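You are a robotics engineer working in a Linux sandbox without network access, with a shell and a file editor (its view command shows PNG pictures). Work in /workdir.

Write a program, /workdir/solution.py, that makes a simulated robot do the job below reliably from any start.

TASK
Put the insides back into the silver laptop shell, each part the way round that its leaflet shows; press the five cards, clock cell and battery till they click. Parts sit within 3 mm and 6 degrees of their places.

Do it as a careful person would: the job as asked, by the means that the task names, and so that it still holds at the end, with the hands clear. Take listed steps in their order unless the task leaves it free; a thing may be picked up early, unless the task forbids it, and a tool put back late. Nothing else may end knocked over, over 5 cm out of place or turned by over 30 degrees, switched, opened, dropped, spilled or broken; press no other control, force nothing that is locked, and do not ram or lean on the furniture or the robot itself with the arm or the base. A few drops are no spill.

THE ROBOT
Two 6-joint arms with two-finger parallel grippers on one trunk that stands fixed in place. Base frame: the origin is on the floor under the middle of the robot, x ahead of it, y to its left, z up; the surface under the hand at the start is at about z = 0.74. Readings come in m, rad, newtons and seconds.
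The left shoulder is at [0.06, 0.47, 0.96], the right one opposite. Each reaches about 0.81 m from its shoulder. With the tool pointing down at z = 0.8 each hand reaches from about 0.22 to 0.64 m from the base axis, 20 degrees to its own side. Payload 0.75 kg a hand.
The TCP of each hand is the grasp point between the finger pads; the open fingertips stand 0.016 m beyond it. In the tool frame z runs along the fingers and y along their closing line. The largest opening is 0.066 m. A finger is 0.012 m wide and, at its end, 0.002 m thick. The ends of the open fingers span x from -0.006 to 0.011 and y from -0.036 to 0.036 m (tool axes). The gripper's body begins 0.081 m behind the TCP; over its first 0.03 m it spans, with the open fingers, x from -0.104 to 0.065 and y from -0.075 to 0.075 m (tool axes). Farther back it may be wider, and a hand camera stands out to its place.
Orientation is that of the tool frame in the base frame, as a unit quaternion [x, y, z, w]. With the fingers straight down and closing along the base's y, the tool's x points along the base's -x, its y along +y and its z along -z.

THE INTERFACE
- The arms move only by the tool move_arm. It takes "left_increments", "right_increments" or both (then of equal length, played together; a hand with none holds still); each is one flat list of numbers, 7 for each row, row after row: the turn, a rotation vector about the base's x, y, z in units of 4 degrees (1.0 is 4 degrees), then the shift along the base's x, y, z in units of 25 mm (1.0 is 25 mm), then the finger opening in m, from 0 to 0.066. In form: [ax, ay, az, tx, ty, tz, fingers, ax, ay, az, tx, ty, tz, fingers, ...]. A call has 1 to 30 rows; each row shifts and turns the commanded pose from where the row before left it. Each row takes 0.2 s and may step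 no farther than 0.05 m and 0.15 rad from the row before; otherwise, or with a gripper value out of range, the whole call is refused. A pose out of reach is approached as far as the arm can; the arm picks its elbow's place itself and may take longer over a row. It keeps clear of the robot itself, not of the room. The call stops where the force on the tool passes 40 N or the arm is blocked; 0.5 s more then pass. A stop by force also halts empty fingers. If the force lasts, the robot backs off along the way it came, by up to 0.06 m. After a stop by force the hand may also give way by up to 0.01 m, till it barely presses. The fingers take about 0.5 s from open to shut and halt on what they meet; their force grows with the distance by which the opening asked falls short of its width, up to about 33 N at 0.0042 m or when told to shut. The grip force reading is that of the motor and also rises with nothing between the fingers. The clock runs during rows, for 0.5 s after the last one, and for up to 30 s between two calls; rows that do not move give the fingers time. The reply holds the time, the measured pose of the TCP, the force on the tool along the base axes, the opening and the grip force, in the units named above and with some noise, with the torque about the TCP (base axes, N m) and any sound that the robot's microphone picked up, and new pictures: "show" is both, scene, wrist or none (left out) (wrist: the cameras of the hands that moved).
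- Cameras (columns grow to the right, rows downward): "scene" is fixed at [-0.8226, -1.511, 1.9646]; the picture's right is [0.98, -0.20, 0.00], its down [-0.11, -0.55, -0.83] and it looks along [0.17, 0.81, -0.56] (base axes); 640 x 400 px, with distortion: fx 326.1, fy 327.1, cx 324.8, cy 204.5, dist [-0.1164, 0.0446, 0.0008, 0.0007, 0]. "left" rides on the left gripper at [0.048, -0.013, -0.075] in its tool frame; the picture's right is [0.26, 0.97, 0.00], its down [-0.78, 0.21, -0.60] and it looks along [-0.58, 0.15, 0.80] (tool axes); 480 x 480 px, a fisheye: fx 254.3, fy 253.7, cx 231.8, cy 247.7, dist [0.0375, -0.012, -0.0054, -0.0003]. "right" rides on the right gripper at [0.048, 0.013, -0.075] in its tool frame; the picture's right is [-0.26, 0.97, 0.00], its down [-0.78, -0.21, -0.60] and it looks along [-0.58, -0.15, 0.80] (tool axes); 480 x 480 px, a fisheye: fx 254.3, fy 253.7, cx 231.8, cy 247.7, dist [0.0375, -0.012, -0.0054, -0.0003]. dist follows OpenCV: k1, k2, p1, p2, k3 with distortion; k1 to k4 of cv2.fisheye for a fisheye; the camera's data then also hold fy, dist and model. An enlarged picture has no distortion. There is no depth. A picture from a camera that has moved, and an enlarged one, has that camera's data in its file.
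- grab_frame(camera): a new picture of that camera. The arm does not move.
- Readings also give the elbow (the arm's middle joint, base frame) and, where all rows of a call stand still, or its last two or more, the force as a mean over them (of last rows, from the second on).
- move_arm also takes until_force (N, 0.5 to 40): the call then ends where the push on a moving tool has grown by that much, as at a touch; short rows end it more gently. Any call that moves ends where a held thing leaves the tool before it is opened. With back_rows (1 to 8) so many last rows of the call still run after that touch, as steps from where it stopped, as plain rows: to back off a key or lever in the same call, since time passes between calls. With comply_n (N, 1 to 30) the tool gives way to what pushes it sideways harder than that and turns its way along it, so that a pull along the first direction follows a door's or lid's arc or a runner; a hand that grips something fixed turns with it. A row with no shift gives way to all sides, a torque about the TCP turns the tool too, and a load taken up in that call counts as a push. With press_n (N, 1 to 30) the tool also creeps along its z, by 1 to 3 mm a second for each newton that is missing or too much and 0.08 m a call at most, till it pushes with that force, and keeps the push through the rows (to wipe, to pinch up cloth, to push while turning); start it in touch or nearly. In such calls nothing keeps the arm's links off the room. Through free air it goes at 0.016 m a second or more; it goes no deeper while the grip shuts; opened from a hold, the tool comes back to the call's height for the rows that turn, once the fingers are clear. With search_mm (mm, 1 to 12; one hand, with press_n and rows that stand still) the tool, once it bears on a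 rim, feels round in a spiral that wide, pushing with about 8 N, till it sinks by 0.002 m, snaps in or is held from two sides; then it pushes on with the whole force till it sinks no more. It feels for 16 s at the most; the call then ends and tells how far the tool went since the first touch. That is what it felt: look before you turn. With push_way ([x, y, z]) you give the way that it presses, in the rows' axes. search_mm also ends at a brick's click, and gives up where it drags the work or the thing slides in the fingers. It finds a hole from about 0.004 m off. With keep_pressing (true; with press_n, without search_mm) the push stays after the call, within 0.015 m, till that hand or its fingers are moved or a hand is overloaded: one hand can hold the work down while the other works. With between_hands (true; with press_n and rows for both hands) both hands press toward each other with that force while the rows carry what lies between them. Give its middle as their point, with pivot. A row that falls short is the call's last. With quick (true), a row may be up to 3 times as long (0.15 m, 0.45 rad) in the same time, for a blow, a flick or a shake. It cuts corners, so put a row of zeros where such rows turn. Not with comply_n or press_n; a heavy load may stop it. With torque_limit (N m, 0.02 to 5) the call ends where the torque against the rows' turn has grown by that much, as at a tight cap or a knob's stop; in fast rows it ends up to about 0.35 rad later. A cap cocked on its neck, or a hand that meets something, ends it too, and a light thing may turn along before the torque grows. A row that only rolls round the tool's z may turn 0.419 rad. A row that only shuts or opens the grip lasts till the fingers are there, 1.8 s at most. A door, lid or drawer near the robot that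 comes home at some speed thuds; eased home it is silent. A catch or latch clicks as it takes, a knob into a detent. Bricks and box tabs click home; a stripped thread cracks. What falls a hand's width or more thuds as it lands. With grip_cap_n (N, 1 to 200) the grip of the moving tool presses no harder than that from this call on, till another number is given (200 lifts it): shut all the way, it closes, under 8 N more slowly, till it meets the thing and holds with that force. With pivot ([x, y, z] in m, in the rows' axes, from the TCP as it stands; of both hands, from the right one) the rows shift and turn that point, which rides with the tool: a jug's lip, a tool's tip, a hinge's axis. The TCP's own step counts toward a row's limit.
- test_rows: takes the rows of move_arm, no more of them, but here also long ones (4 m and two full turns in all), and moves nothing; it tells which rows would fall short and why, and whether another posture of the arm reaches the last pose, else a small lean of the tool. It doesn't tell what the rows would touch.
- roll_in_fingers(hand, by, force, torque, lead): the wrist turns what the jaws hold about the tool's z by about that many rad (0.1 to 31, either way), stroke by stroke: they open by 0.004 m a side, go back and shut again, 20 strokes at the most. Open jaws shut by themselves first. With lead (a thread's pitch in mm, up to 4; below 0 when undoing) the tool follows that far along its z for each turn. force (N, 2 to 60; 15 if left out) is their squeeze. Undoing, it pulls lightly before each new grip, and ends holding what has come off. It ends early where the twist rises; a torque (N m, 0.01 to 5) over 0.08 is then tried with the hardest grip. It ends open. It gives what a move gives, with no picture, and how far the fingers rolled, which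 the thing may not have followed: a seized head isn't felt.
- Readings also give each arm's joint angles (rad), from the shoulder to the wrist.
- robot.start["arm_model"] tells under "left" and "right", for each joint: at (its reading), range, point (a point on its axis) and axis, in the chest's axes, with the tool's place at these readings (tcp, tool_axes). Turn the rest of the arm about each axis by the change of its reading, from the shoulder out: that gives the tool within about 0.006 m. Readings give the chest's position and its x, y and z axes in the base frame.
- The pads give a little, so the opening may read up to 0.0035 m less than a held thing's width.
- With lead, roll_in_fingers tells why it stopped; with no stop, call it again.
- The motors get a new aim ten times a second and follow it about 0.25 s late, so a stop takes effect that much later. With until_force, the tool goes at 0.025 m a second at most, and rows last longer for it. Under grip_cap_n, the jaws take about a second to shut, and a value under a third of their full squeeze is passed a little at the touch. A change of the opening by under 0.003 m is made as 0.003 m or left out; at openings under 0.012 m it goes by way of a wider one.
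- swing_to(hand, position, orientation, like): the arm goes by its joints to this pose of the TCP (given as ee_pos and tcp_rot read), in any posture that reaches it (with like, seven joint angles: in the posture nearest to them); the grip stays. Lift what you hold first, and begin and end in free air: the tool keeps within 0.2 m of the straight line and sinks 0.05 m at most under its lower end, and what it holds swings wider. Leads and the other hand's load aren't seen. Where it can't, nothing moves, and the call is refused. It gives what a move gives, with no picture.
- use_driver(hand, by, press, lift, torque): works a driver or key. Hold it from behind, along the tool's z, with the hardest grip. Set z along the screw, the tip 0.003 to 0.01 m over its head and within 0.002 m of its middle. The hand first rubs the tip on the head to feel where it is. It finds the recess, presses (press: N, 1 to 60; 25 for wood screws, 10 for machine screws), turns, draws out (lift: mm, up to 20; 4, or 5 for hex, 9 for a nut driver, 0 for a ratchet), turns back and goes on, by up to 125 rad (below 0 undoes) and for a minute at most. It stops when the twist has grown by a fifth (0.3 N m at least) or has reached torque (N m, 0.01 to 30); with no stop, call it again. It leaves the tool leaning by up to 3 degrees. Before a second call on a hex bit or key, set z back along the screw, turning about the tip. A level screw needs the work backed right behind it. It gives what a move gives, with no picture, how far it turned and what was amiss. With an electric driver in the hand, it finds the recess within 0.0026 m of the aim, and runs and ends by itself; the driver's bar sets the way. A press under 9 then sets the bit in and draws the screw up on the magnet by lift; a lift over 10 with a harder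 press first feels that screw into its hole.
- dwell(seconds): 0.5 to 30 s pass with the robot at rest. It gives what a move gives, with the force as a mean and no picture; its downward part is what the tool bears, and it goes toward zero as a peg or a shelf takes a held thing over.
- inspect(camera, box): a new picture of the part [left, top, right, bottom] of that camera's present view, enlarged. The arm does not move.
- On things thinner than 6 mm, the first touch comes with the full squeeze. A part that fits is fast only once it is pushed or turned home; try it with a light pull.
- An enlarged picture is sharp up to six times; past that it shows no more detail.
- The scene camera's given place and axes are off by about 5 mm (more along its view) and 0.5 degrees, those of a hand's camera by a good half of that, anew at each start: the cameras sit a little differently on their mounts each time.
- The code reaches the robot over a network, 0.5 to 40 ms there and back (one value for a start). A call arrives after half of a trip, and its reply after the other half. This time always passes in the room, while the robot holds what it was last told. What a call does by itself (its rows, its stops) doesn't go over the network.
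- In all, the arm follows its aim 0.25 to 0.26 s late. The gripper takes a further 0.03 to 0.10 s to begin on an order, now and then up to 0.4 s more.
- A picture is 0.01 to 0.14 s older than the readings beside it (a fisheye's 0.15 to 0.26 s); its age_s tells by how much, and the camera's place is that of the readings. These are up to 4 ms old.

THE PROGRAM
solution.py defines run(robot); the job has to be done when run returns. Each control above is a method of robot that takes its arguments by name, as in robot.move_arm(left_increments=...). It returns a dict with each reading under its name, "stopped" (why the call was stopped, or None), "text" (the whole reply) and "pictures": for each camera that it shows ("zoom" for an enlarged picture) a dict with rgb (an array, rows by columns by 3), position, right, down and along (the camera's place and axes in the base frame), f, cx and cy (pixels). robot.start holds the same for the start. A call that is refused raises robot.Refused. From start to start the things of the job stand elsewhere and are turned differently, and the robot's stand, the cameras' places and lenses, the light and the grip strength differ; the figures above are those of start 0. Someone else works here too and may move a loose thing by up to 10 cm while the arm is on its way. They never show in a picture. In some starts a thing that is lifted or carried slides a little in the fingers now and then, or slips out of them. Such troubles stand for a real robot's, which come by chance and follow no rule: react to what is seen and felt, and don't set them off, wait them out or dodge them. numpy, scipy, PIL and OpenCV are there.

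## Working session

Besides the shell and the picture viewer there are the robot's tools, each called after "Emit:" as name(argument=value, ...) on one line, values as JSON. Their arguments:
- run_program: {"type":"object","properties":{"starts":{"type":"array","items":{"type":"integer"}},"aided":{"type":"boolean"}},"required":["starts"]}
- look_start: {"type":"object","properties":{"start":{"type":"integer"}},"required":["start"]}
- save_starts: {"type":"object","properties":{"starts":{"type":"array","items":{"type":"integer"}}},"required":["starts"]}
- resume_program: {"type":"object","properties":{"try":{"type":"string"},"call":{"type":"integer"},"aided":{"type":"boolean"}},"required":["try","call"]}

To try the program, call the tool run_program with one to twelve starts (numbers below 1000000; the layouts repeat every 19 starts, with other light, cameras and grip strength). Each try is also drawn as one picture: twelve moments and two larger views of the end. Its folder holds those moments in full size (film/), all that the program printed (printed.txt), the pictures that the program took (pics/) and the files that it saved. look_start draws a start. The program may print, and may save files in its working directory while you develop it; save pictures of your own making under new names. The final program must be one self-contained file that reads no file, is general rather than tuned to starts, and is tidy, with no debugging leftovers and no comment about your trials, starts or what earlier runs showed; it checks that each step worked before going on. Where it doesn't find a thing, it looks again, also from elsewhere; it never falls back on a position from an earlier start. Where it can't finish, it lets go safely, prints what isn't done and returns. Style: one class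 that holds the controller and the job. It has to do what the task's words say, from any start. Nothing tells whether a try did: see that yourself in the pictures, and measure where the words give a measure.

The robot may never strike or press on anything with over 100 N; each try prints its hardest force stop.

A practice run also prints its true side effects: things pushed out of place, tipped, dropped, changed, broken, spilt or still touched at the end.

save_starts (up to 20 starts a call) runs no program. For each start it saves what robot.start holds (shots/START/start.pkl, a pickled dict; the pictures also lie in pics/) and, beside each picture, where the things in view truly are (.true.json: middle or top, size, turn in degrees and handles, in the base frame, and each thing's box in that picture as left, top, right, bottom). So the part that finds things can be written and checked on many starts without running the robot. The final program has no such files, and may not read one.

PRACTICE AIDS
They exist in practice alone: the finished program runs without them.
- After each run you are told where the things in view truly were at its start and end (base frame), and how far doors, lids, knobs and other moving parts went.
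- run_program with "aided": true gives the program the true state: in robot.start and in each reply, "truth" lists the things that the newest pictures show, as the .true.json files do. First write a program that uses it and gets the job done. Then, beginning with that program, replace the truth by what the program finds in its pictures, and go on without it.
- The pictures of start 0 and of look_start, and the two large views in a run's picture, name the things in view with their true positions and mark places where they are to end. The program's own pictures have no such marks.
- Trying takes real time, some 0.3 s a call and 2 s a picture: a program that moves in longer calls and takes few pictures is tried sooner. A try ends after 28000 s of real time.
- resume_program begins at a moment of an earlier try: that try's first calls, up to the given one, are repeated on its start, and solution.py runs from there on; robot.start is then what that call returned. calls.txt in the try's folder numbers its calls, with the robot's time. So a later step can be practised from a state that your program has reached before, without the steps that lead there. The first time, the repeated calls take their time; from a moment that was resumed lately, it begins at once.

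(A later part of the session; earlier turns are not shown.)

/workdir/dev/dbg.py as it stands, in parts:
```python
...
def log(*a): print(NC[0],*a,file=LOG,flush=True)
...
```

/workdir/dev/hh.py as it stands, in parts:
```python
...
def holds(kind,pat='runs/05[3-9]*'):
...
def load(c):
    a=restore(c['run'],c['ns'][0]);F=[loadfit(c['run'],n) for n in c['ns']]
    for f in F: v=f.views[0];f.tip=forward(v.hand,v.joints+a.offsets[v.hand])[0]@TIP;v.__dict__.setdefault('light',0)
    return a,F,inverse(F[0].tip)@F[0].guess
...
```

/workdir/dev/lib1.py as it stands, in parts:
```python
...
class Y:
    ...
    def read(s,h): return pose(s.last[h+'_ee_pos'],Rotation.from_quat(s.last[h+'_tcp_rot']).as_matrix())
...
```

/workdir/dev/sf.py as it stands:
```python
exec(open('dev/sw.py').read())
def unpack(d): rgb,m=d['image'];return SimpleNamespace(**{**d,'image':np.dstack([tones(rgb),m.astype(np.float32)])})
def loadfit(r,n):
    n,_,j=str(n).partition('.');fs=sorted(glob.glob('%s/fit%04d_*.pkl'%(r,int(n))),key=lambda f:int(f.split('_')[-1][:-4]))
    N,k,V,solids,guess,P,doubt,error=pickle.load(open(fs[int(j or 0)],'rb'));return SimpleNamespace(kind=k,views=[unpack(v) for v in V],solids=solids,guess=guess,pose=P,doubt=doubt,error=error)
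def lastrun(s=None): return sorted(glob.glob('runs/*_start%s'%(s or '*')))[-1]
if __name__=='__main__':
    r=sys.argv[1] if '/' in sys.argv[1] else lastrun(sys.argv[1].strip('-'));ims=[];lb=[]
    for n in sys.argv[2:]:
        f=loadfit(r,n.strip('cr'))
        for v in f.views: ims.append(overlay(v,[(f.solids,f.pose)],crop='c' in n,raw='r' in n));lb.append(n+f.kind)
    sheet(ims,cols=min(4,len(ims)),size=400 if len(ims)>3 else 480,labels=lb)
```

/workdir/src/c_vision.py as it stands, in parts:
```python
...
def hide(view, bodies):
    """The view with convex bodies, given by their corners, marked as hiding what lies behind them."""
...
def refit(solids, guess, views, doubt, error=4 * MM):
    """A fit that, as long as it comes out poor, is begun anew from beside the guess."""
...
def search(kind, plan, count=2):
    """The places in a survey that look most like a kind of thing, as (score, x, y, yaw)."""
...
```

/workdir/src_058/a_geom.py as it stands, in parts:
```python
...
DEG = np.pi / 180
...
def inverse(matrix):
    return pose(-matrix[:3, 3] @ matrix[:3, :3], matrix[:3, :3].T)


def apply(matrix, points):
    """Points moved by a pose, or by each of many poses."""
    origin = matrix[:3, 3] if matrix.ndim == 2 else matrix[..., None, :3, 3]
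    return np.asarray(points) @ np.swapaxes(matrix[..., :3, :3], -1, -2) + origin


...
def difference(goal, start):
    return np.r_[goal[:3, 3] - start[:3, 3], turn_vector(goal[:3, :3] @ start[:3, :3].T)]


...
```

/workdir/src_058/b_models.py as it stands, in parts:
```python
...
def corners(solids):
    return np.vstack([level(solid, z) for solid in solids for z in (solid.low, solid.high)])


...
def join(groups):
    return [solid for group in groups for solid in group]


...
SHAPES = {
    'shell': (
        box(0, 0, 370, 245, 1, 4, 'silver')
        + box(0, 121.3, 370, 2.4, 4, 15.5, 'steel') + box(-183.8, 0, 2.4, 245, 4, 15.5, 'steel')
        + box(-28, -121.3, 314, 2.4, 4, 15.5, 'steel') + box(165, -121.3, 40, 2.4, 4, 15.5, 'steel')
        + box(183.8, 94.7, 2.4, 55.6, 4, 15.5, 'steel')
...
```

```bash
cd /workdir && cat > /tmp/h2.py <<'E'
exec(open('dev/hh.py').read())
H=SHAPES['hinge'];R=[]
for c in holds('hinge'):
    try: a,F,prior=load(c)
    except Exception as e: continue
    f=F[0];v=f.views[0];g=f.guess
    cam=apply(inverse(g),v.camera[:3,3])*1e3;T=inverse(prior)
    out=[]
    for doubt in ([.002,.002,.0007,.03,.03,.03],[.003,.003,.003,.08,.08,.08]):
        r=refit(H[:3],g,[hide(v,[apply(g,corners([s])) for s in H[3:]])],doubt,.006);d=difference(inverse(g)@r.pose,np.eye(4))
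        out.append('q%.2f n%3d [%4.1f %4.1f %4.1f|%4.1f %4.1f %4.1f]'%(r.quality,r.count,*d[:3]*1e3,*d[3:]/DEG))
    R.append((r.count,c['run'][5:],c['ns'][0],v.hand[0],'cam',np.round(cam).astype(int),'x',np.round(T[:2,0],1),'lean %.0f'%np.degrees(np.arcsin(T[2,0])),*out))
for r in sorted(R,key=lambda r:r[0]): print(*r[1:])
E
python3 /tmp/h2.py 2>&1 | cut -c1-200
```

```text
056_start12 1572 l cam [  4  11 125] x [0.9 0. ] lean 30 q1.00 n 44 [ 0.7 -4.2 -0.0|-0.0 -0.0 -0.3] q1.00 n 44 [ 0.7 -4.2 -0.1|-0.0 -0.0 -0.3]
056_start12 1537 l cam [  3  12 128] x [0.9 0. ] lean 30 q1.00 n 45 [ 0.0 -4.2 -0.0| 0.0 -0.0  0.1] q1.00 n 45 [ 0.0 -4.2 -0.0| 0.0 -0.0  0.1]
056_start12 1795 l cam [  5  10 127] x [ 0.9 -0. ] lean 30 q1.00 n 45 [ 0.4 -4.2 -0.0|-0.1 -0.0 -0.3] q1.00 n 45 [ 0.4 -4.2 -0.1|-0.1 -0.0 -0.4]
059_start32 1249 l cam [  6  16 127] x [0.9 0. ] lean 30 q1.00 n 46 [ 0.1 -4.2 -0.0|-0.1 -0.0 -0.7] q1.00 n 45 [ 0.1 -4.2 -0.0|-0.1 -0.0 -0.7]
056_start12 1597 l cam [  4  11 128] x [ 0.9 -0. ] lean 30 q1.00 n 46 [ 0.5 -4.2 -0.0|-0.1 -0.0 -0.3] q1.00 n 46 [ 0.5 -4.2 -0.1|-0.1 -0.0 -0.4]
056_start12 1633 l cam [  5  12 129] x [ 0.9 -0. ] lean 30 q1.00 n 48 [-0.5 -4.2  0.0| 0.0  0.0  0.1] q1.00 n 47 [-0.5 -4.2  0.1| 0.0  0.0  0.1]
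056_start12 1734 l cam [  4  11 129] x [0.9 0. ] lean 30 q1.00 n 46 [-0.1 -4.2  0.0|-0.0  0.0 -0.2] q1.00 n 47 [-0.1 -4.2  0.0|-0.0  0.0 -0.3]
059_start31 1123 l cam [  3  14 116] x [0.9 0. ] lean 30 q0.67 n 51 [ 0.1 -0.1  0.1|-0.1  0.2 -0.3] q0.63 n 47 [ 0.2  0.2  0.9|-0.6  1.0 -0.2]
057_start13 1359 l cam [ -2  15 129] x [0.8 0. ] lean 35 q0.68 n 49 [ 0.0  0.3 -0.0| 0.0 -0.1  0.2] q0.68 n 49 [-0.0  0.3 -0.1|-0.0 -0.3  0.3]
056_start12 1760 l cam [  6  11 129] x [ 0.9 -0. ] lean 30 q0.68 n 52 [ 0.9  0.1  0.0|-0.1  0.1 -0.2] q0.66 n 51 [ 1.0  0.2  0.4|-0.3  0.7 -0.2]
057_start16 1615 l cam [ -6  13 125] x [0.8 0. ] lean 36 q0.89 n 62 [-0.0  0.1 -0.0| 0.1 -0.1  0.2] q0.89 n 62 [-0.1  0.1 -0.3| 0.1 -0.4  0.4]
059_start32 1203 l cam [ -5  14 129] x [0.8 0. ] lean 36 q0.87 n 63 [-0.4  0.0  0.0| 0.0 -0.0  0.7] q0.87 n 63 [-0.4  0.0  0.0|-0.1 -0.3  0.8]
059_start30 1652 l cam [ -9  10 123] x [ 0.8 -0. ] lean 36 q0.91 n 65 [-0.2 -0.0  0.1|-0.1  0.1  0.3] q0.91 n 65 [-0.2  0.1  0.8|-0.3  0.5  0.3]
057_start17 1130 l cam [ -4  14 135] x [ 0.8 -0. ] lean 36 q1.00 n 74 [-0.4  0.4  0.0|-0.0  0.1  0.2] q1.00 n 73 [-0.4  0.5  0.4|-0.1  0.2  0.2]
058_start40 1253 l cam [  7  15 130] x [ 0.9 -0. ] lean 30 q0.95 n 71 [-0.1 -0.1  0.2| 0.2  0.3  0.7] q0.96 n 73 [ 0.0 -0.0  1.0| 1.2  0.4  0.6]
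056_start9 1372 l cam [ 15   9 129] x [ 0.9 -0. ] lean 24 q0.72 n 86 [ 2.0 -0.0  0.5|-0.3  0.4 -0.5] q0.71 n 84 [ 2.0 -0.0  1.3| 0.1  0.8 -0.5]
056_start11 1761 l cam [ 17  11 122] x [0.9 0. ] lean 24 q0.83 n 96 [ 0.3  0.1  0.1|-0.1  0.3 -0.4] q0.82 n 95 [ 0.3  0.2  0.1| 0.2  0.6 -0.4]
056_start9 1413 l cam [ 15  10 127] x [ 0.9 -0. ] lean 24 q0.88 n106 [ 0.7  0.0  0.1| 0.3  0.1  0.5] q0.87 n104 [ 0.7  0.0  0.3| 1.4  0.0  0.5]
058_start28 1283 l cam [ 16  14 130] x [0.9 0. ] lean 24 q0.83 n118 [ 0.2  0.2  0.4| 0.3  0.4 -0.1] q0.83 n120 [ 0.2  0.2  0.8| 1.9  0.0 -0.1]
059_start26 1271 l cam [ 15  10 128] x [0.9 0. ] lean 24 q1.00 n121 [ 0.4  0.2  0.5| 0.4  0.7  1.3] q1.00 n122 [ 0.4  0.2  1.0| 2.6  0.4  1.3]
059_start27 1215 r cam [ 16 -17 124] x [ 0.9 -0. ] lean 24 q1.00 n135 [-0.2  0.3  0.1| 0.1 -0.1 -0.4] q1.00 n135 [-0.2  0.3  0.2| 0.2 -0.5 -0.4]
056_start9 1443 l cam [ 14  10 125] x [0.9 0. ] lean 23 q0.85 n139 [ 1.3  0.9  0.5|-0.4  0.1 -2.8] q0.89 n142 [ 1.3  0.8  1.1| 0.8  0.1 -2.8]
058_start23 1124 r cam [ 24 -17 130] x [-0.   0.8] lean 36 q1.00 n161 [ 0.3 -0.3  0.3| 0.2 -0.2  0.1] q1.00 n161 [ 0.3 -0.3  0.5|-0.3 -0.5  0.1]
058_start40 1289 l cam [ 27  16 129] x [ 0.  -0.8] lean 36 q1.00 n162 [-0.3  0.1  0.2|-0.2  0.5 -0.8] q1.00 n162 [-0.3  0.1  0.2| 0.0  0.7 -0.9]
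059_start30 1559 l cam [ 22  10 123] x [ 0.9 -0. ] lean 18 q0.97 n165 [ 0.1  0.3  0.5|-0.1  0.7 -0.8] q0.97 n165 [ 0.1  0.3  0.8| 1.3  0.5 -0.9]
058_start28 1318 l cam [ 24  17 131] x [-0.  -0.8] lean 36 q0.99 n167 [ 0.0 -0.1  0.3|-0.7 -0.6 -0.4] q0.99 n167 [ 0.0 -0.1  0.5|-0.8 -1.0 -0.3]
057_start14 1310 l cam [  3  -4 132] x [0.  0.9] lean 30 q0.90 n173 [ 0.1  0.6  0.2| 0.1 -0.1 -0.4] q0.90 n174 [ 0.1  0.6  0.5|-0.4 -0.2 -0.4]
059_start26 1307 r cam [ 24  34 123] x [-0.  1.] lean 6 q0.62 n182 [ 0.1  0.7  0.2| 0.5  0.4  0.9] q0.60 n174 [-1.7  0.2 -3.4|-0.8 -3.1  1.2]
059_start27 1177 l cam [ 22  15 121] x [-0.  -0.8] lean 36 q1.00 n175 [ 0.1  0.3  0.5|-0.4  0.1  0.0] q1.00 n175 [ 0.1  0.3  0.6| 0.2  0.3 -0.1]
058_start33 967 l cam [ -1  16 126] x [0. 1.] lean 17 q0.98 n196 [ 0.2  0.3 -0.0|-0.1 -0.1 -0.0] q0.98 n196 [ 0.2  0.3  0.0|-0.5 -0.4 -0.0]
058_start29 1105 l cam [ -1  16 131] x [-0.  1.] lean 18 q1.00 n198 [-0.1 -0.1  0.3| 0.0 -0.2  0.1] q1.00 n198 [-0.1 -0.1  0.6|-1.0 -0.8  0.2]
056_start9 1482 l cam [ 22   7 131] x [ 0.  -0.9] lean 30 q1.00 n201 [ 0.0 -1.7  1.0|-0.8 -0.2  0.2] q1.00 n201 [ 0.1 -1.6  1.3|-0.7 -0.5  0.1]
058_start29 1061 l cam [ -3  49 119] x [-0.  1.] lean 0 q0.69 n206 [ 0.0  0.2  0.1| 0.4 -0.4 -0.1] q0.67 n205 [ 0.0  0.1  0.1| 0.4 -2.2 -0.1]
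057_start15 1121 l cam [ 25  -1 129] x [ 0.  -0.9] lean 24 q0.95 n199 [ 0.1 -1.4  0.5|-0.2  0.6  0.7] q0.96 n206 [ 0.2 -1.3  1.2| 0.2 -0.7  0.9]
056_start10 1490 l cam [ -1  48 116] x [0. 1.] lean 0 q0.66 n210 [-0.5  0.2  0.1| 0.5 -0.7 -0.1] q0.66 n208 [-0.5  0.2  0.3| 0.3 -1.6 -0.0]
058_start29 1128 r cam [  0 -16 123] x [ 0.  -0.9] lean 18 q0.99 n213 [ 0.1 -1.2  0.5|-0.3 -0.3  0.3] q0.99 n213 [ 0.1 -1.1  0.8| 0.2 -1.2  0.3]
057_start15 1084 l cam [ 24 -11 128] x [ 0. -1.] lean 18 q0.98 n223 [-0.2  0.2  0.0| 0.4  0.5  0.4] q0.97 n222 [-0.2  0.2 -0.1| 1.3  1.3  0.3]
058_start37 940 l cam [ 23 -15 121] x [ 0. -1.] lean 18 q0.96 n233 [ 0.3 -0.4  0.0| 0.0  0.2  0.5] q0.96 n228 [ 0.3 -0.4 -0.1| 0.0  0.6  0.5]
056_start11 1718 l cam [ 27  11 120] x [1. 0.] lean 18 q0.95 n230 [-0.3  0.1  0.5|-0.2  0.6  0.8] q0.95 n231 [-0.3  0.2  0.7|-0.5  0.2  0.9]
056_start11 1676 l cam [ 28  10 122] x [ 0.9 -0. ] lean 18 q0.96 n238 [ 2.3 -0.2  0.3|-0.2  0.1  0.0] q0.95 n235 [ 2.4 -0.1  0.9|-0.1 -0.5  0.1]
057_start13 1390 r cam [ 24  12 120] x [0. 1.] lean 18 q0.96 n235 [ 0.3 -0.4  0.3|-0.3  0.8 -0.8] q0.96 n235 [ 0.3 -0.4  0.3|-1.0  1.3 -0.7]
057_start16 1577 l cam [  0  51 112] x [-0.  1.] lean -6 q0.76 n241 [-0.1 -0.4  0.4| 0.4  0.1  0.8] q0.75 n236 [-0.0 -0.2  0.8| 0.8 -0.1  0.8]
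055_start4 1040 l cam [  9  -8 127] x [-0.9 -0. ] lean 24 q1.00 n242 [ 0.1 -0.1  0.3| 0.3  0.4  0.0] q1.00 n242 [ 0.1 -0.1  0.3| 0.4  0.8  0.0]
059_start32 1359 r cam [ 25  35 119] x [0. 1.] lean 7 q0.78 n245 [ 0.3 -0.7  0.6| 0.3  1.1 -0.6] q0.78 n249 [ 0.6 -0.5  2.3| 0.0 -1.1 -0.3]
058_start31 1444 l cam [ -2  29 112] x [-0.  1.] lean 7 q0.94 n249 [ 0.0 -0.1  0.1|-0.3  0.1  0.6] q0.96 n250 [ 0.0 -0.2  0.2|-1.1  0.0  0.6]
056_start10 1524 l cam [ 25 -48 116] x [-0. -1.] lean 0 q0.72 n247 [ 0.3  0.1  0.2|-0.0  0.8 -0.1] q0.73 n252 [ 0.3  0.1  0.1| 0.3  1.3 -0.2]
053_start2 628 l cam [ -3  26 129] x [0. 1.] lean 12 q0.94 n259 [-0.3  0.2 -0.1| 0.1 -0.1  0.0] q0.93 n253 [-0.3  0.1 -0.1|-0.8 -1.2  0.1]
056_start10 1545 r cam [ -3 -43 116] x [ 0. -1.] lean 0 q0.81 n250 [ 0.0  0.7  0.2|-0.3  0.6  0.0] q0.82 n254 [ 0.1  0.5  0.6|-1.0  1.2  0.1]
056_start6 928 l cam [  8 -12 134] x [-0.9  0. ] lean 24 q1.00 n256 [-0.5 -0.3  0.3| 0.2  0.2  0.0] q1.00 n256 [-0.5 -0.3  0.5|-0.2  0.2  0.0]
056_start6 964 l cam [ 10 -12 133] x [-0.9 -0. ] lean 24 q1.00 n257 [ 0.3 -0.1  0.5| 0.6 -0.0 -0.5] q1.00 n257 [ 0.3 -0.1  0.6| 0.8 -0.5 -0.5]
059_start32 1327 l cam [ -3 -14 127] x [-1.  0.] lean 18 q0.98 n260 [ 0.1 -0.2  0.3| 0.5 -0.3 -0.4] q0.98 n260 [ 0.1 -0.2  0.3| 1.0 -0.8 -0.5]
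058_start23 1087 l cam [  4 -12 126] x [-0.9  0. ] lean 24 q0.99 n262 [-0.1 -0.6  0.4| 0.2  0.1  0.0] q0.99 n262 [-0.1 -0.6  0.5|-0.2  0.2  0.1]
059_start26 1338 r cam [  1 -54 114] x [-0. -1.] lean -6 q0.84 n268 [-0.7  0.4  0.5| 0.1 -0.4  0.3] q0.83 n264 [-0.6  0.1  1.4|-0.5 -1.1  0.3]
059_start31 1086 l cam [ -1  36 106] x [-0.  1.] lean 0 q0.93 n269 [ 0.1 -0.2  0.4|-0.1  0.5  0.4] q0.93 n269 [ 0.1 -0.1  0.5| 0.0  1.1  0.4]
058_start31 1570 l cam [-41 -15  98] x [-1. -0.] lean -12 q0.76 n277 [-0.1 -0.2  0.2| 0.1 -0.0  0.6] q0.76 n276 [-0.1 -0.2  0.2| 0.1  0.1  0.6]
056_start3 915 l cam [ 28 -34 118] x [-0. -1.] lean 6 q0.88 n278 [-0.5  0.2 -0.1| 0.7  0.1 -0.7] q0.87 n277 [-0.6  0.2 -0.4| 1.1  0.6 -0.8]
056_start3 959 l cam [ 30 -16 125] x [-0.8  0. ] lean 36 q1.00 n279 [-0.6  0.3  0.2|-0.3  0.7 -0.3] q1.00 n280 [-0.6  0.3  0.3|-0.5  0.7 -0.2]
056_start8 1073 l cam [ -4  56 110] x [0. 1.] lean -6 q0.80 n284 [ 0.1  0.3  0.1| 0.4  0.0  0.5] q0.80 n284 [ 0.1  0.3  0.2| 0.5  0.1  0.5]
059_start27 1140 l cam [  1  55 105] x [-0.  1.] lean -5 q0.83 n284 [ 0.2  0.1  0.6| 0.4  0.6 -0.1] q0.83 n284 [ 0.2  0.2  0.7| 0.7  0.7 -0.1]
058_start40 1316 l cam [ -3  36 122] x [0. 1.] lean 6 q0.93 n303 [ 0.0 -0.5  0.5| 1.3 -0.3 -0.1] q0.90 n291 [ 0.0 -0.4  0.8| 2.2 -0.7 -0.1]
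059_start26 1236 l cam [ 22 -25 124] x [-0. -1.] lean 11 q0.91 n291 [ 0.3 -0.5 -0.1| 0.5 -0.2 -0.5] q0.91 n291 [ 0.3 -0.5  0.0| 0.8 -0.5 -0.6]
055_start4 1070 r cam [ 23  34 123] x [0. 1.] lean 6 q0.95 n303 [-0.0  0.0  0.4|-0.0  0.8 -0.1] q0.92 n293 [ 0.2  0.1  1.4|-0.3 -0.0  0.1]
058_start37 1015 r cam [ 24  34 118] x [0. 1.] lean 6 q0.87 n295 [ 0.3 -0.4  0.6|-0.2  1.1 -0.2] q0.87 n293 [ 0.4 -0.3  1.0|-0.2  0.5 -0.1]
057_start17 1077 l cam [ -1  39 126] x [-0.  1.] lean 6 q0.92 n291 [-0.1 -0.5  0.2|-0.4  0.1  0.7] q0.93 n294 [-0.1 -0.5  0.4|-0.8 -0.4  0.8]
055_start4 1004 l cam [  5  42 114] x [-0.  1.] lean -0 q0.97 n297 [ 0.4  0.5  0.1|-0.1  0.9  1.1] q0.96 n296 [ 0.4  0.6  0.1| 0.4  2.3  1.0]
058_start33 998 l cam [ 25 -25 124] x [ 0. -1.] lean 12 q0.97 n305 [-0.0 -0.1 -0.2| 0.2 -0.3 -0.2] q0.97 n306 [-0.1 -0.1 -0.4| 0.3  0.1 -0.2]
058_start37 982 l cam [ 27 -10 125] x [-0.8 -0. ] lean 36 q1.00 n308 [-0.3 -0.1  0.4|-0.3  0.9  0.3] q1.00 n307 [-0.2 -0.1  0.5|-0.7  0.9  0.4]
058_start23 1051 l cam [  0  46 114] x [-0.  1.] lean 0 q0.88 n297 [ 0.1 -0.4 -0.1| 0.1  0.5  0.2] q0.90 n310 [ 0.1 -0.3 -0.2| 0.7  2.3  0.2]
056_start12 1423 l cam [  0  43 117] x [-0.  1.] lean 0 q1.00 n312 [ 0.2 -0.4  0.2| 0.2  0.7  0.5] q1.00 n313 [ 0.2 -0.3  0.3| 0.6  1.4  0.5]
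058_start28 1355 r cam [ 23  32 121] x [0. 1.] lean 6 q0.98 n312 [ 0.2 -0.5 -0.1| 0.2 -0.4  0.3] q0.98 n313 [ 0.3 -0.5  0.1| 0.4 -0.9  0.3]
057_start17 1160 r cam [  2 -42 111] x [-0. -1.] lean 0 q0.98 n325 [-0.3 -0.2  0.6|-0.8  0.0  0.1] q0.98 n325 [-0.3 -0.3  0.9|-1.1 -0.2  0.1]
057_start16 1645 r cam [ -7 -60 114] x [-0. -1.] lean -6 q0.86 n328 [-0.1 -0.3  0.8|-0.1 -0.3  0.5] q0.86 n328 [-0.1 -0.4  1.0|-0.2 -0.4  0.4]
056_start3 996 r cam [ 26  35 122] x [-0.  1.] lean 6 q0.99 n334 [-0.1  0.3  0.8| 0.4  1.3 -0.1] q0.99 n333 [ 0.3  0.5  2.1| 0.0 -0.4  0.2]
056_start9 1510 r cam [ -3 -52 108] x [-0. -1.] lean -6 q0.54 n239 [ 0.9 -1.5 -0.1| 0.4  0.7 -0.0] q0.93 n343 [ 0.2  0.1 -6.1|-0.7  1.6  0.2]
057_start15 1154 r cam [ 25  39 111] x [0. 1.] lean -0 q1.00 n346 [ 0.8 -0.3 -0.1|-0.6  0.3  0.2] q1.00 n346 [ 0.7 -0.3 -0.4|-0.6  1.1  0.2]
058_start33 1070 r cam [ 28  47 116] x [0. 1.] lean 1 q0.95 n354 [ 0.3  0.3  0.1|-1.0  0.9  0.7] q0.95 n353 [ 0.3  0.3  0.1|-1.9  1.0  0.8]
056_start6 997 r cam [  1 -52 108] x [-0. -1.] lean -6 q1.00 n358 [-0.2 -0.1  1.0|-0.2  0.8 -0.5] q0.99 n357 [-0.2 -0.2  1.2|-0.5  1.0 -0.5]
058_start40 1341 l cam [ 26 -57 112] x [-0. -1.] lean -6 q0.98 n389 [-0.2  0.1 -0.2| 0.2 -0.2 -0.6] q0.99 n392 [-0.3  0.2 -0.5|-0.1  0.3 -0.5]
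057_start14 1274 l cam [  3  67 107] x [0. 1.] lean -12 q0.97 n396 [ 0.0  0.2  0.9| 0.4  1.2  0.1] q0.97 n397 [ 0.1  0.4  1.1| 0.6  1.4  0.1]
058_start33 1040 l cam [ 25 -61 105] x [-0. -1.] lean -12 q0.87 n402 [-0.2  0.1  0.0| 0.0  0.1 -0.1] q0.88 n403 [-0.2  0.1  0.0| 0.1  0.1 -0.1]
055_start2 1370 l cam [-3 85 87] x [-0.   0.9] lean -30 q0.93 n407 [-0.1 -3.0  1.1|-0.7  0.0 -0.1] q0.93 n409 [-0.1 -2.8  1.3|-0.6 -0.0 -0.1]
055_start2 1334 l cam [-69 -15  95] x [-0.9  0. ] lean -24 q0.86 n410 [ 0.1 -0.0  0.4| 0.1  0.0  0.7] q0.86 n410 [ 0.1 -0.1  0.5| 0.0 -0.1  0.6]
059_start32 1294 l cam [-74 -14  78] x [-0.9  0. ] lean -30 q0.89 n413 [ 0.6 -0.2  0.2|-0.0 -0.0  0.1] q0.90 n416 [ 0.6 -0.2  0.3|-0.0  0.0  0.1]
057_start14 1112 l cam [ 21 -74 100] x [-0.  -0.9] lean -18 q0.97 n512 [ 0.1  2.0  0.3|-0.4  1.0 -0.1] q0.97 n510 [ 0.1  2.0  0.3|-0.5  1.1 -0.1]
```

```bash
cd /workdir && python3 - <<'E'
import glob,re
for r in sorted(glob.glob('runs/05[3-9]*')):
    try:L=open(r+'/log.txt').read().split('\n')
    except: continue
    cur=None;hs=None;z=''
    for l in L:
        if ' > pick ' in l: cur=l.split('> pick ')[1];z=''
        if cur=='hinge' and 'fit hinge' in l and hs is None: z+=' %s'%re.search(r'\[\S+ \S+ (\S+)',l)[1]
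        if cur=='hinge' and '> insert' in l: hs=[]
        if hs is not None:
            m=re.search(r'lower h (\S+) ',l)
            if m: hs.append(m[1])
            if 'inspect' in l or 'LETGO' in l: print(r[5:],l.split()[0],'z',z[-20:],'h',' '.join(hs),l[20:75]);hs=None;cur=None
E
```

```text
055_start2 1358 z  0.5 0.3 0.7 0.8 0.1 h 1.4 e True [0.3 0.9 -1.1 | -0.3 0.5 1.1][0.3 0.9 0.0 | 0.0 
055_start2 1395 z  1.4 2.1 2.3 1.0 1.3 h 0.4 e True [-0.1 0.3 -0.6 | 0.4 0.5 -0.4][-0.1 0.3 -0.0 | 0
055_start4 1028 z  1.3 1.1 0.6 1.2 0.7 h 1.0 e True [-0.3 -0.9 -1.7 | 0.3 0.3 -1.0][-0.3 -0.9 0.0 | 
055_start4 1089 z  0.4 1.3 h 1.9 e True [-0.5 0.4 0.1 | 0.2 0.1 0.1][-0.5 0.4 0.0 | -0.0
056_start10 1511 z .2 1.2 -0.5 0.5 -0.1 h 1.6 e True [-0.2 -0.7 -0.5 | 0.2 0.3 -1.2][-0.2 -0.7 -0.0 |
056_start10 1649 z 0.4 0.4 -0.5 0.4 0.7 h 2.6 2.5 2.4 2.4 2.1 2.6 2.7 2.5 2.3 2.4 2.5 2.2 2.6 e True [-0.5 0.4 1.1 | -0.2 0.0 0.9][-0.5 0.3 0.0 | 0.0
056_start11 1680 z 0.4 0.4 -0.9 1.0 0.7 h  ror: the shell is not where it was
056_start11 1722 z  0.3 0.2 0.7 0.7 0.8 h  ror: the shell is not where it was
056_start11 1789 z 0.2 -0.7 4.4 0.3 0.6 h 0.1 spect the shell is not where it was
056_start12 1525 z  0.4 0.1 0.4 0.8 0.3 h 2.8 2.8 2.7 2.9 3.1 3.3 3.5 3.4 3.1 3.3 3.1 2.9 3.3 e True [-0.2 0.1 0.4 | -0.2 0.2 -0.1][-0.2 0.2 -0.0 | 0
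056_start3 947 z 7 -0.8 -0.8 0.2 -1.2 h 0.1  True [-0.7 -0.6 -0.9 | -0.1 0.5 0.2][-0.7 -0.6 0.0 | -
056_start3 1121 z  0.5 1.9 h 2.2 2.0 2.1 2.3 2.2 2.0 2.4 2.2 2.0 2.1 2.0 2.0 2.1 e True [0.7 -0.9 1.0 | 0.1 0.1 -0.1][0.7 -0.9 0.0 | 0.0
056_start6 950 z  0.3 0.3 h 0.1  True [0.5 0.7 -1.0 | 0.2 0.2 0.8][0.5 0.7 0.0 | 0.0 -0
056_start6 1024 z  -0.6 1.2 h 1.1 e True [-0.3 0.5 0.7 | 0.1 0.1 0.4][-0.3 0.5 0.0 | 0.0 
056_start8 1097 z 0.1 0.7 0.3 0.3 -0.2 h 1.2 e True [-0.2 -0.6 -0.6 | 0.5 0.4 -0.4][-0.2 -0.6 -0.0 |
056_start9 1472 z .0 -1.3 -1.9 1.6 1.5 h 0.5 e True [0.6 -0.3 -0.3 | 0.0 0.2 0.8][0.6 -0.3 0.0 | -0.
056_start9 1537 z .5 0.0 0.7 -0.8 -6.4 h 1.4 e True [-0.2 -0.2 0.9 | 0.2 0.3 0.7][-0.2 -0.2 0.0 | -0
057_start13 1410 z .2 -0.4 -0.2 0.7 0.5 h 10.3 2.3 e True [-0.5 0.1 1.3 | 0.3 0.2 -0.2][-0.5 0.1 -0.0 | -0
057_start14 1298 z  -0.0 1.2 h 0.9 e True [0.6 -0.7 0.0 | 0.2 0.3 -0.6][0.6 -0.7 -0.0 | -0
057_start14 1339 z  0.7 1.1 h 1.5 e True [-0.5 0.6 1.1 | -0.2 -0.0 0.2][-0.5 0.7 0.0 | 0.
057_start15 1108 z  0.8 0.2 1.2 2.1 0.1 h 1.2 e True [-0.6 0.2 -1.5 | -0.4 0.6 0.7][-0.5 0.3 0.0 | -0
057_start15 1178 z  0.4 0.2 1.7 0.2 0.1 h 1.1 e True [-0.3 0.2 0.9 | -0.1 0.2 -0.1][-0.3 0.2 0.0 | -0
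057_start16 1599 z 0.1 0.4 0.2 -1.5 0.1 h 0.4 e True [-0.1 0.5 -1.0 | 0.2 0.7 0.0][-0.1 0.5 0.0 | 0.0
057_start16 1667 z .9 -1.4 -0.2 1.2 1.5 h 0.3 e True [-0.6 -0.0 0.8 | 0.2 0.1 -0.2][-0.6 0.0 0.0 | 0.
057_start17 1115 z 0.3 0.4 0.3 -2.0 0.3 h 2.1 2.1 2.0 1.8 e True [0.5 -0.8 -0.1 | 0.1 0.2 -0.6][0.5 -0.8 0.0 | 0.
057_start17 1257 z 0.8 -1.1 1.4 0.5 1.1 h 2.5 2.2 2.3 2.3 2.4 2.2 2.5 2.3 2.3 2.2 2.0 e True [0.5 0.4 0.6 | -0.6 0.3 0.2][0.5 0.4 0.0 | -0.0 
058_start23 1071 z 4 2.1 -0.3 -0.0 -0.4 h 0.6 e True [-0.4 -0.8 -0.8 | 0.3 0.3 -0.4][-0.4 -0.8 -0.0 |
058_start23 1150 z  0.4 0.3 h 1.4 e True [0.1 0.4 1.0 | 0.1 -1.0 0.2][0.1 0.5 0.0 | -0.0 
058_start28 1307 z 0.6 -0.4 1.2 0.7 0.7 h 0.1 e True [0.5 0.8 -0.5 | -0.1 -0.0 1.1][0.5 0.8 0.0 | 0.0
058_start28 1378 z 0.3 3.1 0.6 0.3 -0.3 h 1.7 e True [-0.3 0.4 1.3 | 0.4 0.1 0.1][-0.3 0.4 -0.0 | 0.0
058_start29 1092 z 0.0 2.6 1.3 -0.0 0.5 h 2.2 1.9 e True [0.3 -0.3 0.3 | -0.5 0.3 -1.0][0.3 -0.2 0.0 | -0
058_start29 1152 z  0.4 0.5 0.6 0.7 0.6 h 0.5 e True [-0.2 0.4 1.0 | -0.2 0.1 0.0][-0.2 0.4 -0.0 | -0
058_start31 1558 z .2 -2.1 -1.9 0.1 0.1 h 4.5 4.1 4.4 4.4 4.6 4.6 4.6 4.5 4.2 4.4 4.3 4.1 4.5 e True [-0.2 -0.7 -0.2 | 0.0 0.1 -0.3][-0.2 -0.7 -0.0 |
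058_start31 1595 z  0.2 0.0 0.2 0.1 0.4 h 0.2 e True [0.2 -0.3 -0.2 | -0.1 0.2 -0.6][0.2 -0.3 0.0 | 0
058_start33 1022 z  -1.5 -0.7 -0.5 -0.3 h 1.4 spect the shell is not where it was
058_start33 1092 z 0.2 2.2 -0.6 0.2 0.6 h 0.5 e True [-0.5 0.5 0.6 | -0.1 0.4 -0.0][-0.5 0.5 0.0 | -0
058_start37 961 z  0.5 -0.0 h 1.5 pect the shell is not where it was
058_start37 1036 z  1.2 1.4 0.3 1.2 1.2 h 1.1 e True [0.6 -0.3 0.5 | -0.2 -0.1 -0.3][0.6 -0.3 0.0 | -
058_start40 1278 z  0.2 -0.1 h -0.3 e True [0.5 0.4 0.3 | -0.2 0.2 0.1][0.5 0.3 0.0 | 0.0 -
058_start40 1320 z  0.7 1.1 0.0 1.1 0.7 h  ror: it is not in the fingers as it should be
058_start40 1363 z  0.8 -0.3 h 0.9 e True [0.4 0.6 0.1 | 0.5 0.8 0.5][0.4 0.6 0.0 | 0.0 0.
059_start26 1259 z 1.1 2.0 2.0 0.8 -5.0 h 1.6 e True [-0.7 0.3 -0.4 | 0.0 0.4 0.5][-0.7 0.3 0.0 | 0.0
059_start26 1360 z -0.6 3.3 2.7 1.8 2.4 h 1.4 e True [-0.4 0.5 1.0 | -0.3 -0.1 0.4][-0.4 0.5 0.0 | 0.
059_start27 1165 z  0.7 3.0 2.5 1.7 2.7 h 0.7 e True [-0.4 -0.4 -0.8 | 0.3 0.5 -0.3][-0.4 -0.4 0.0 | 
059_start27 1245 z .0 -1.2 0.5 -0.1 0.2 h 1.2 e True [0.5 -1.2 1.1 | 0.1 -0.1 -2.3][0.5 -1.2 0.0 | 0.
059_start30 1594 z 0.1 -0.1 0.1 1.1 1.4 h 0.6 e False [-2.0 -1.7 0.3 | 0.5 -1.4 0.3][0.4 -0.6 1.9 | -
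059_start30 1677 z  0.6 0.4 h -1.0 e True [0.3 0.6 0.0 | -0.4 0.2 -0.1][0.3 0.6 0.0 | 0.0 
059_start31 1111 z  0.6 2.6 2.7 2.6 4.3 h 1.3 e True [0.6 -0.7 -0.6 | -0.1 0.3 -0.9][0.6 -0.7 0.0 | 0
059_start31 1196 z -0.8 2.0 1.3 1.8 2.1 h 9.2 8.7 7.8 7.6 7.0 6.6 6.3 5.4 5.2 e False [-1.5 -4.7 4.3 | -0.4 1.3 1.0][0.3 0.7 4.3 | 0.
059_start32 1206 z  0.4 0.3 h  ror: the shell is not where it was
059_start32 1251 z .0 0.8 3.1 -1.0 -1.9 h  ror: it is not in the fingers as it should be
059_start32 1316 z  0.3 1.0 3.2 0.1 4.6 h 0.5 e True [0.4 -0.4 -0.4 | -0.3 -0.1 -0.4][0.4 -0.4 0.0 | 
059_start32 1381 z  1.4 2.7 3.7 3.0 4.7 h 1.1 e True [-0.3 0.1 0.9 | 0.5 0.2 -0.2][-0.3 0.1 0.0 | -0.
```

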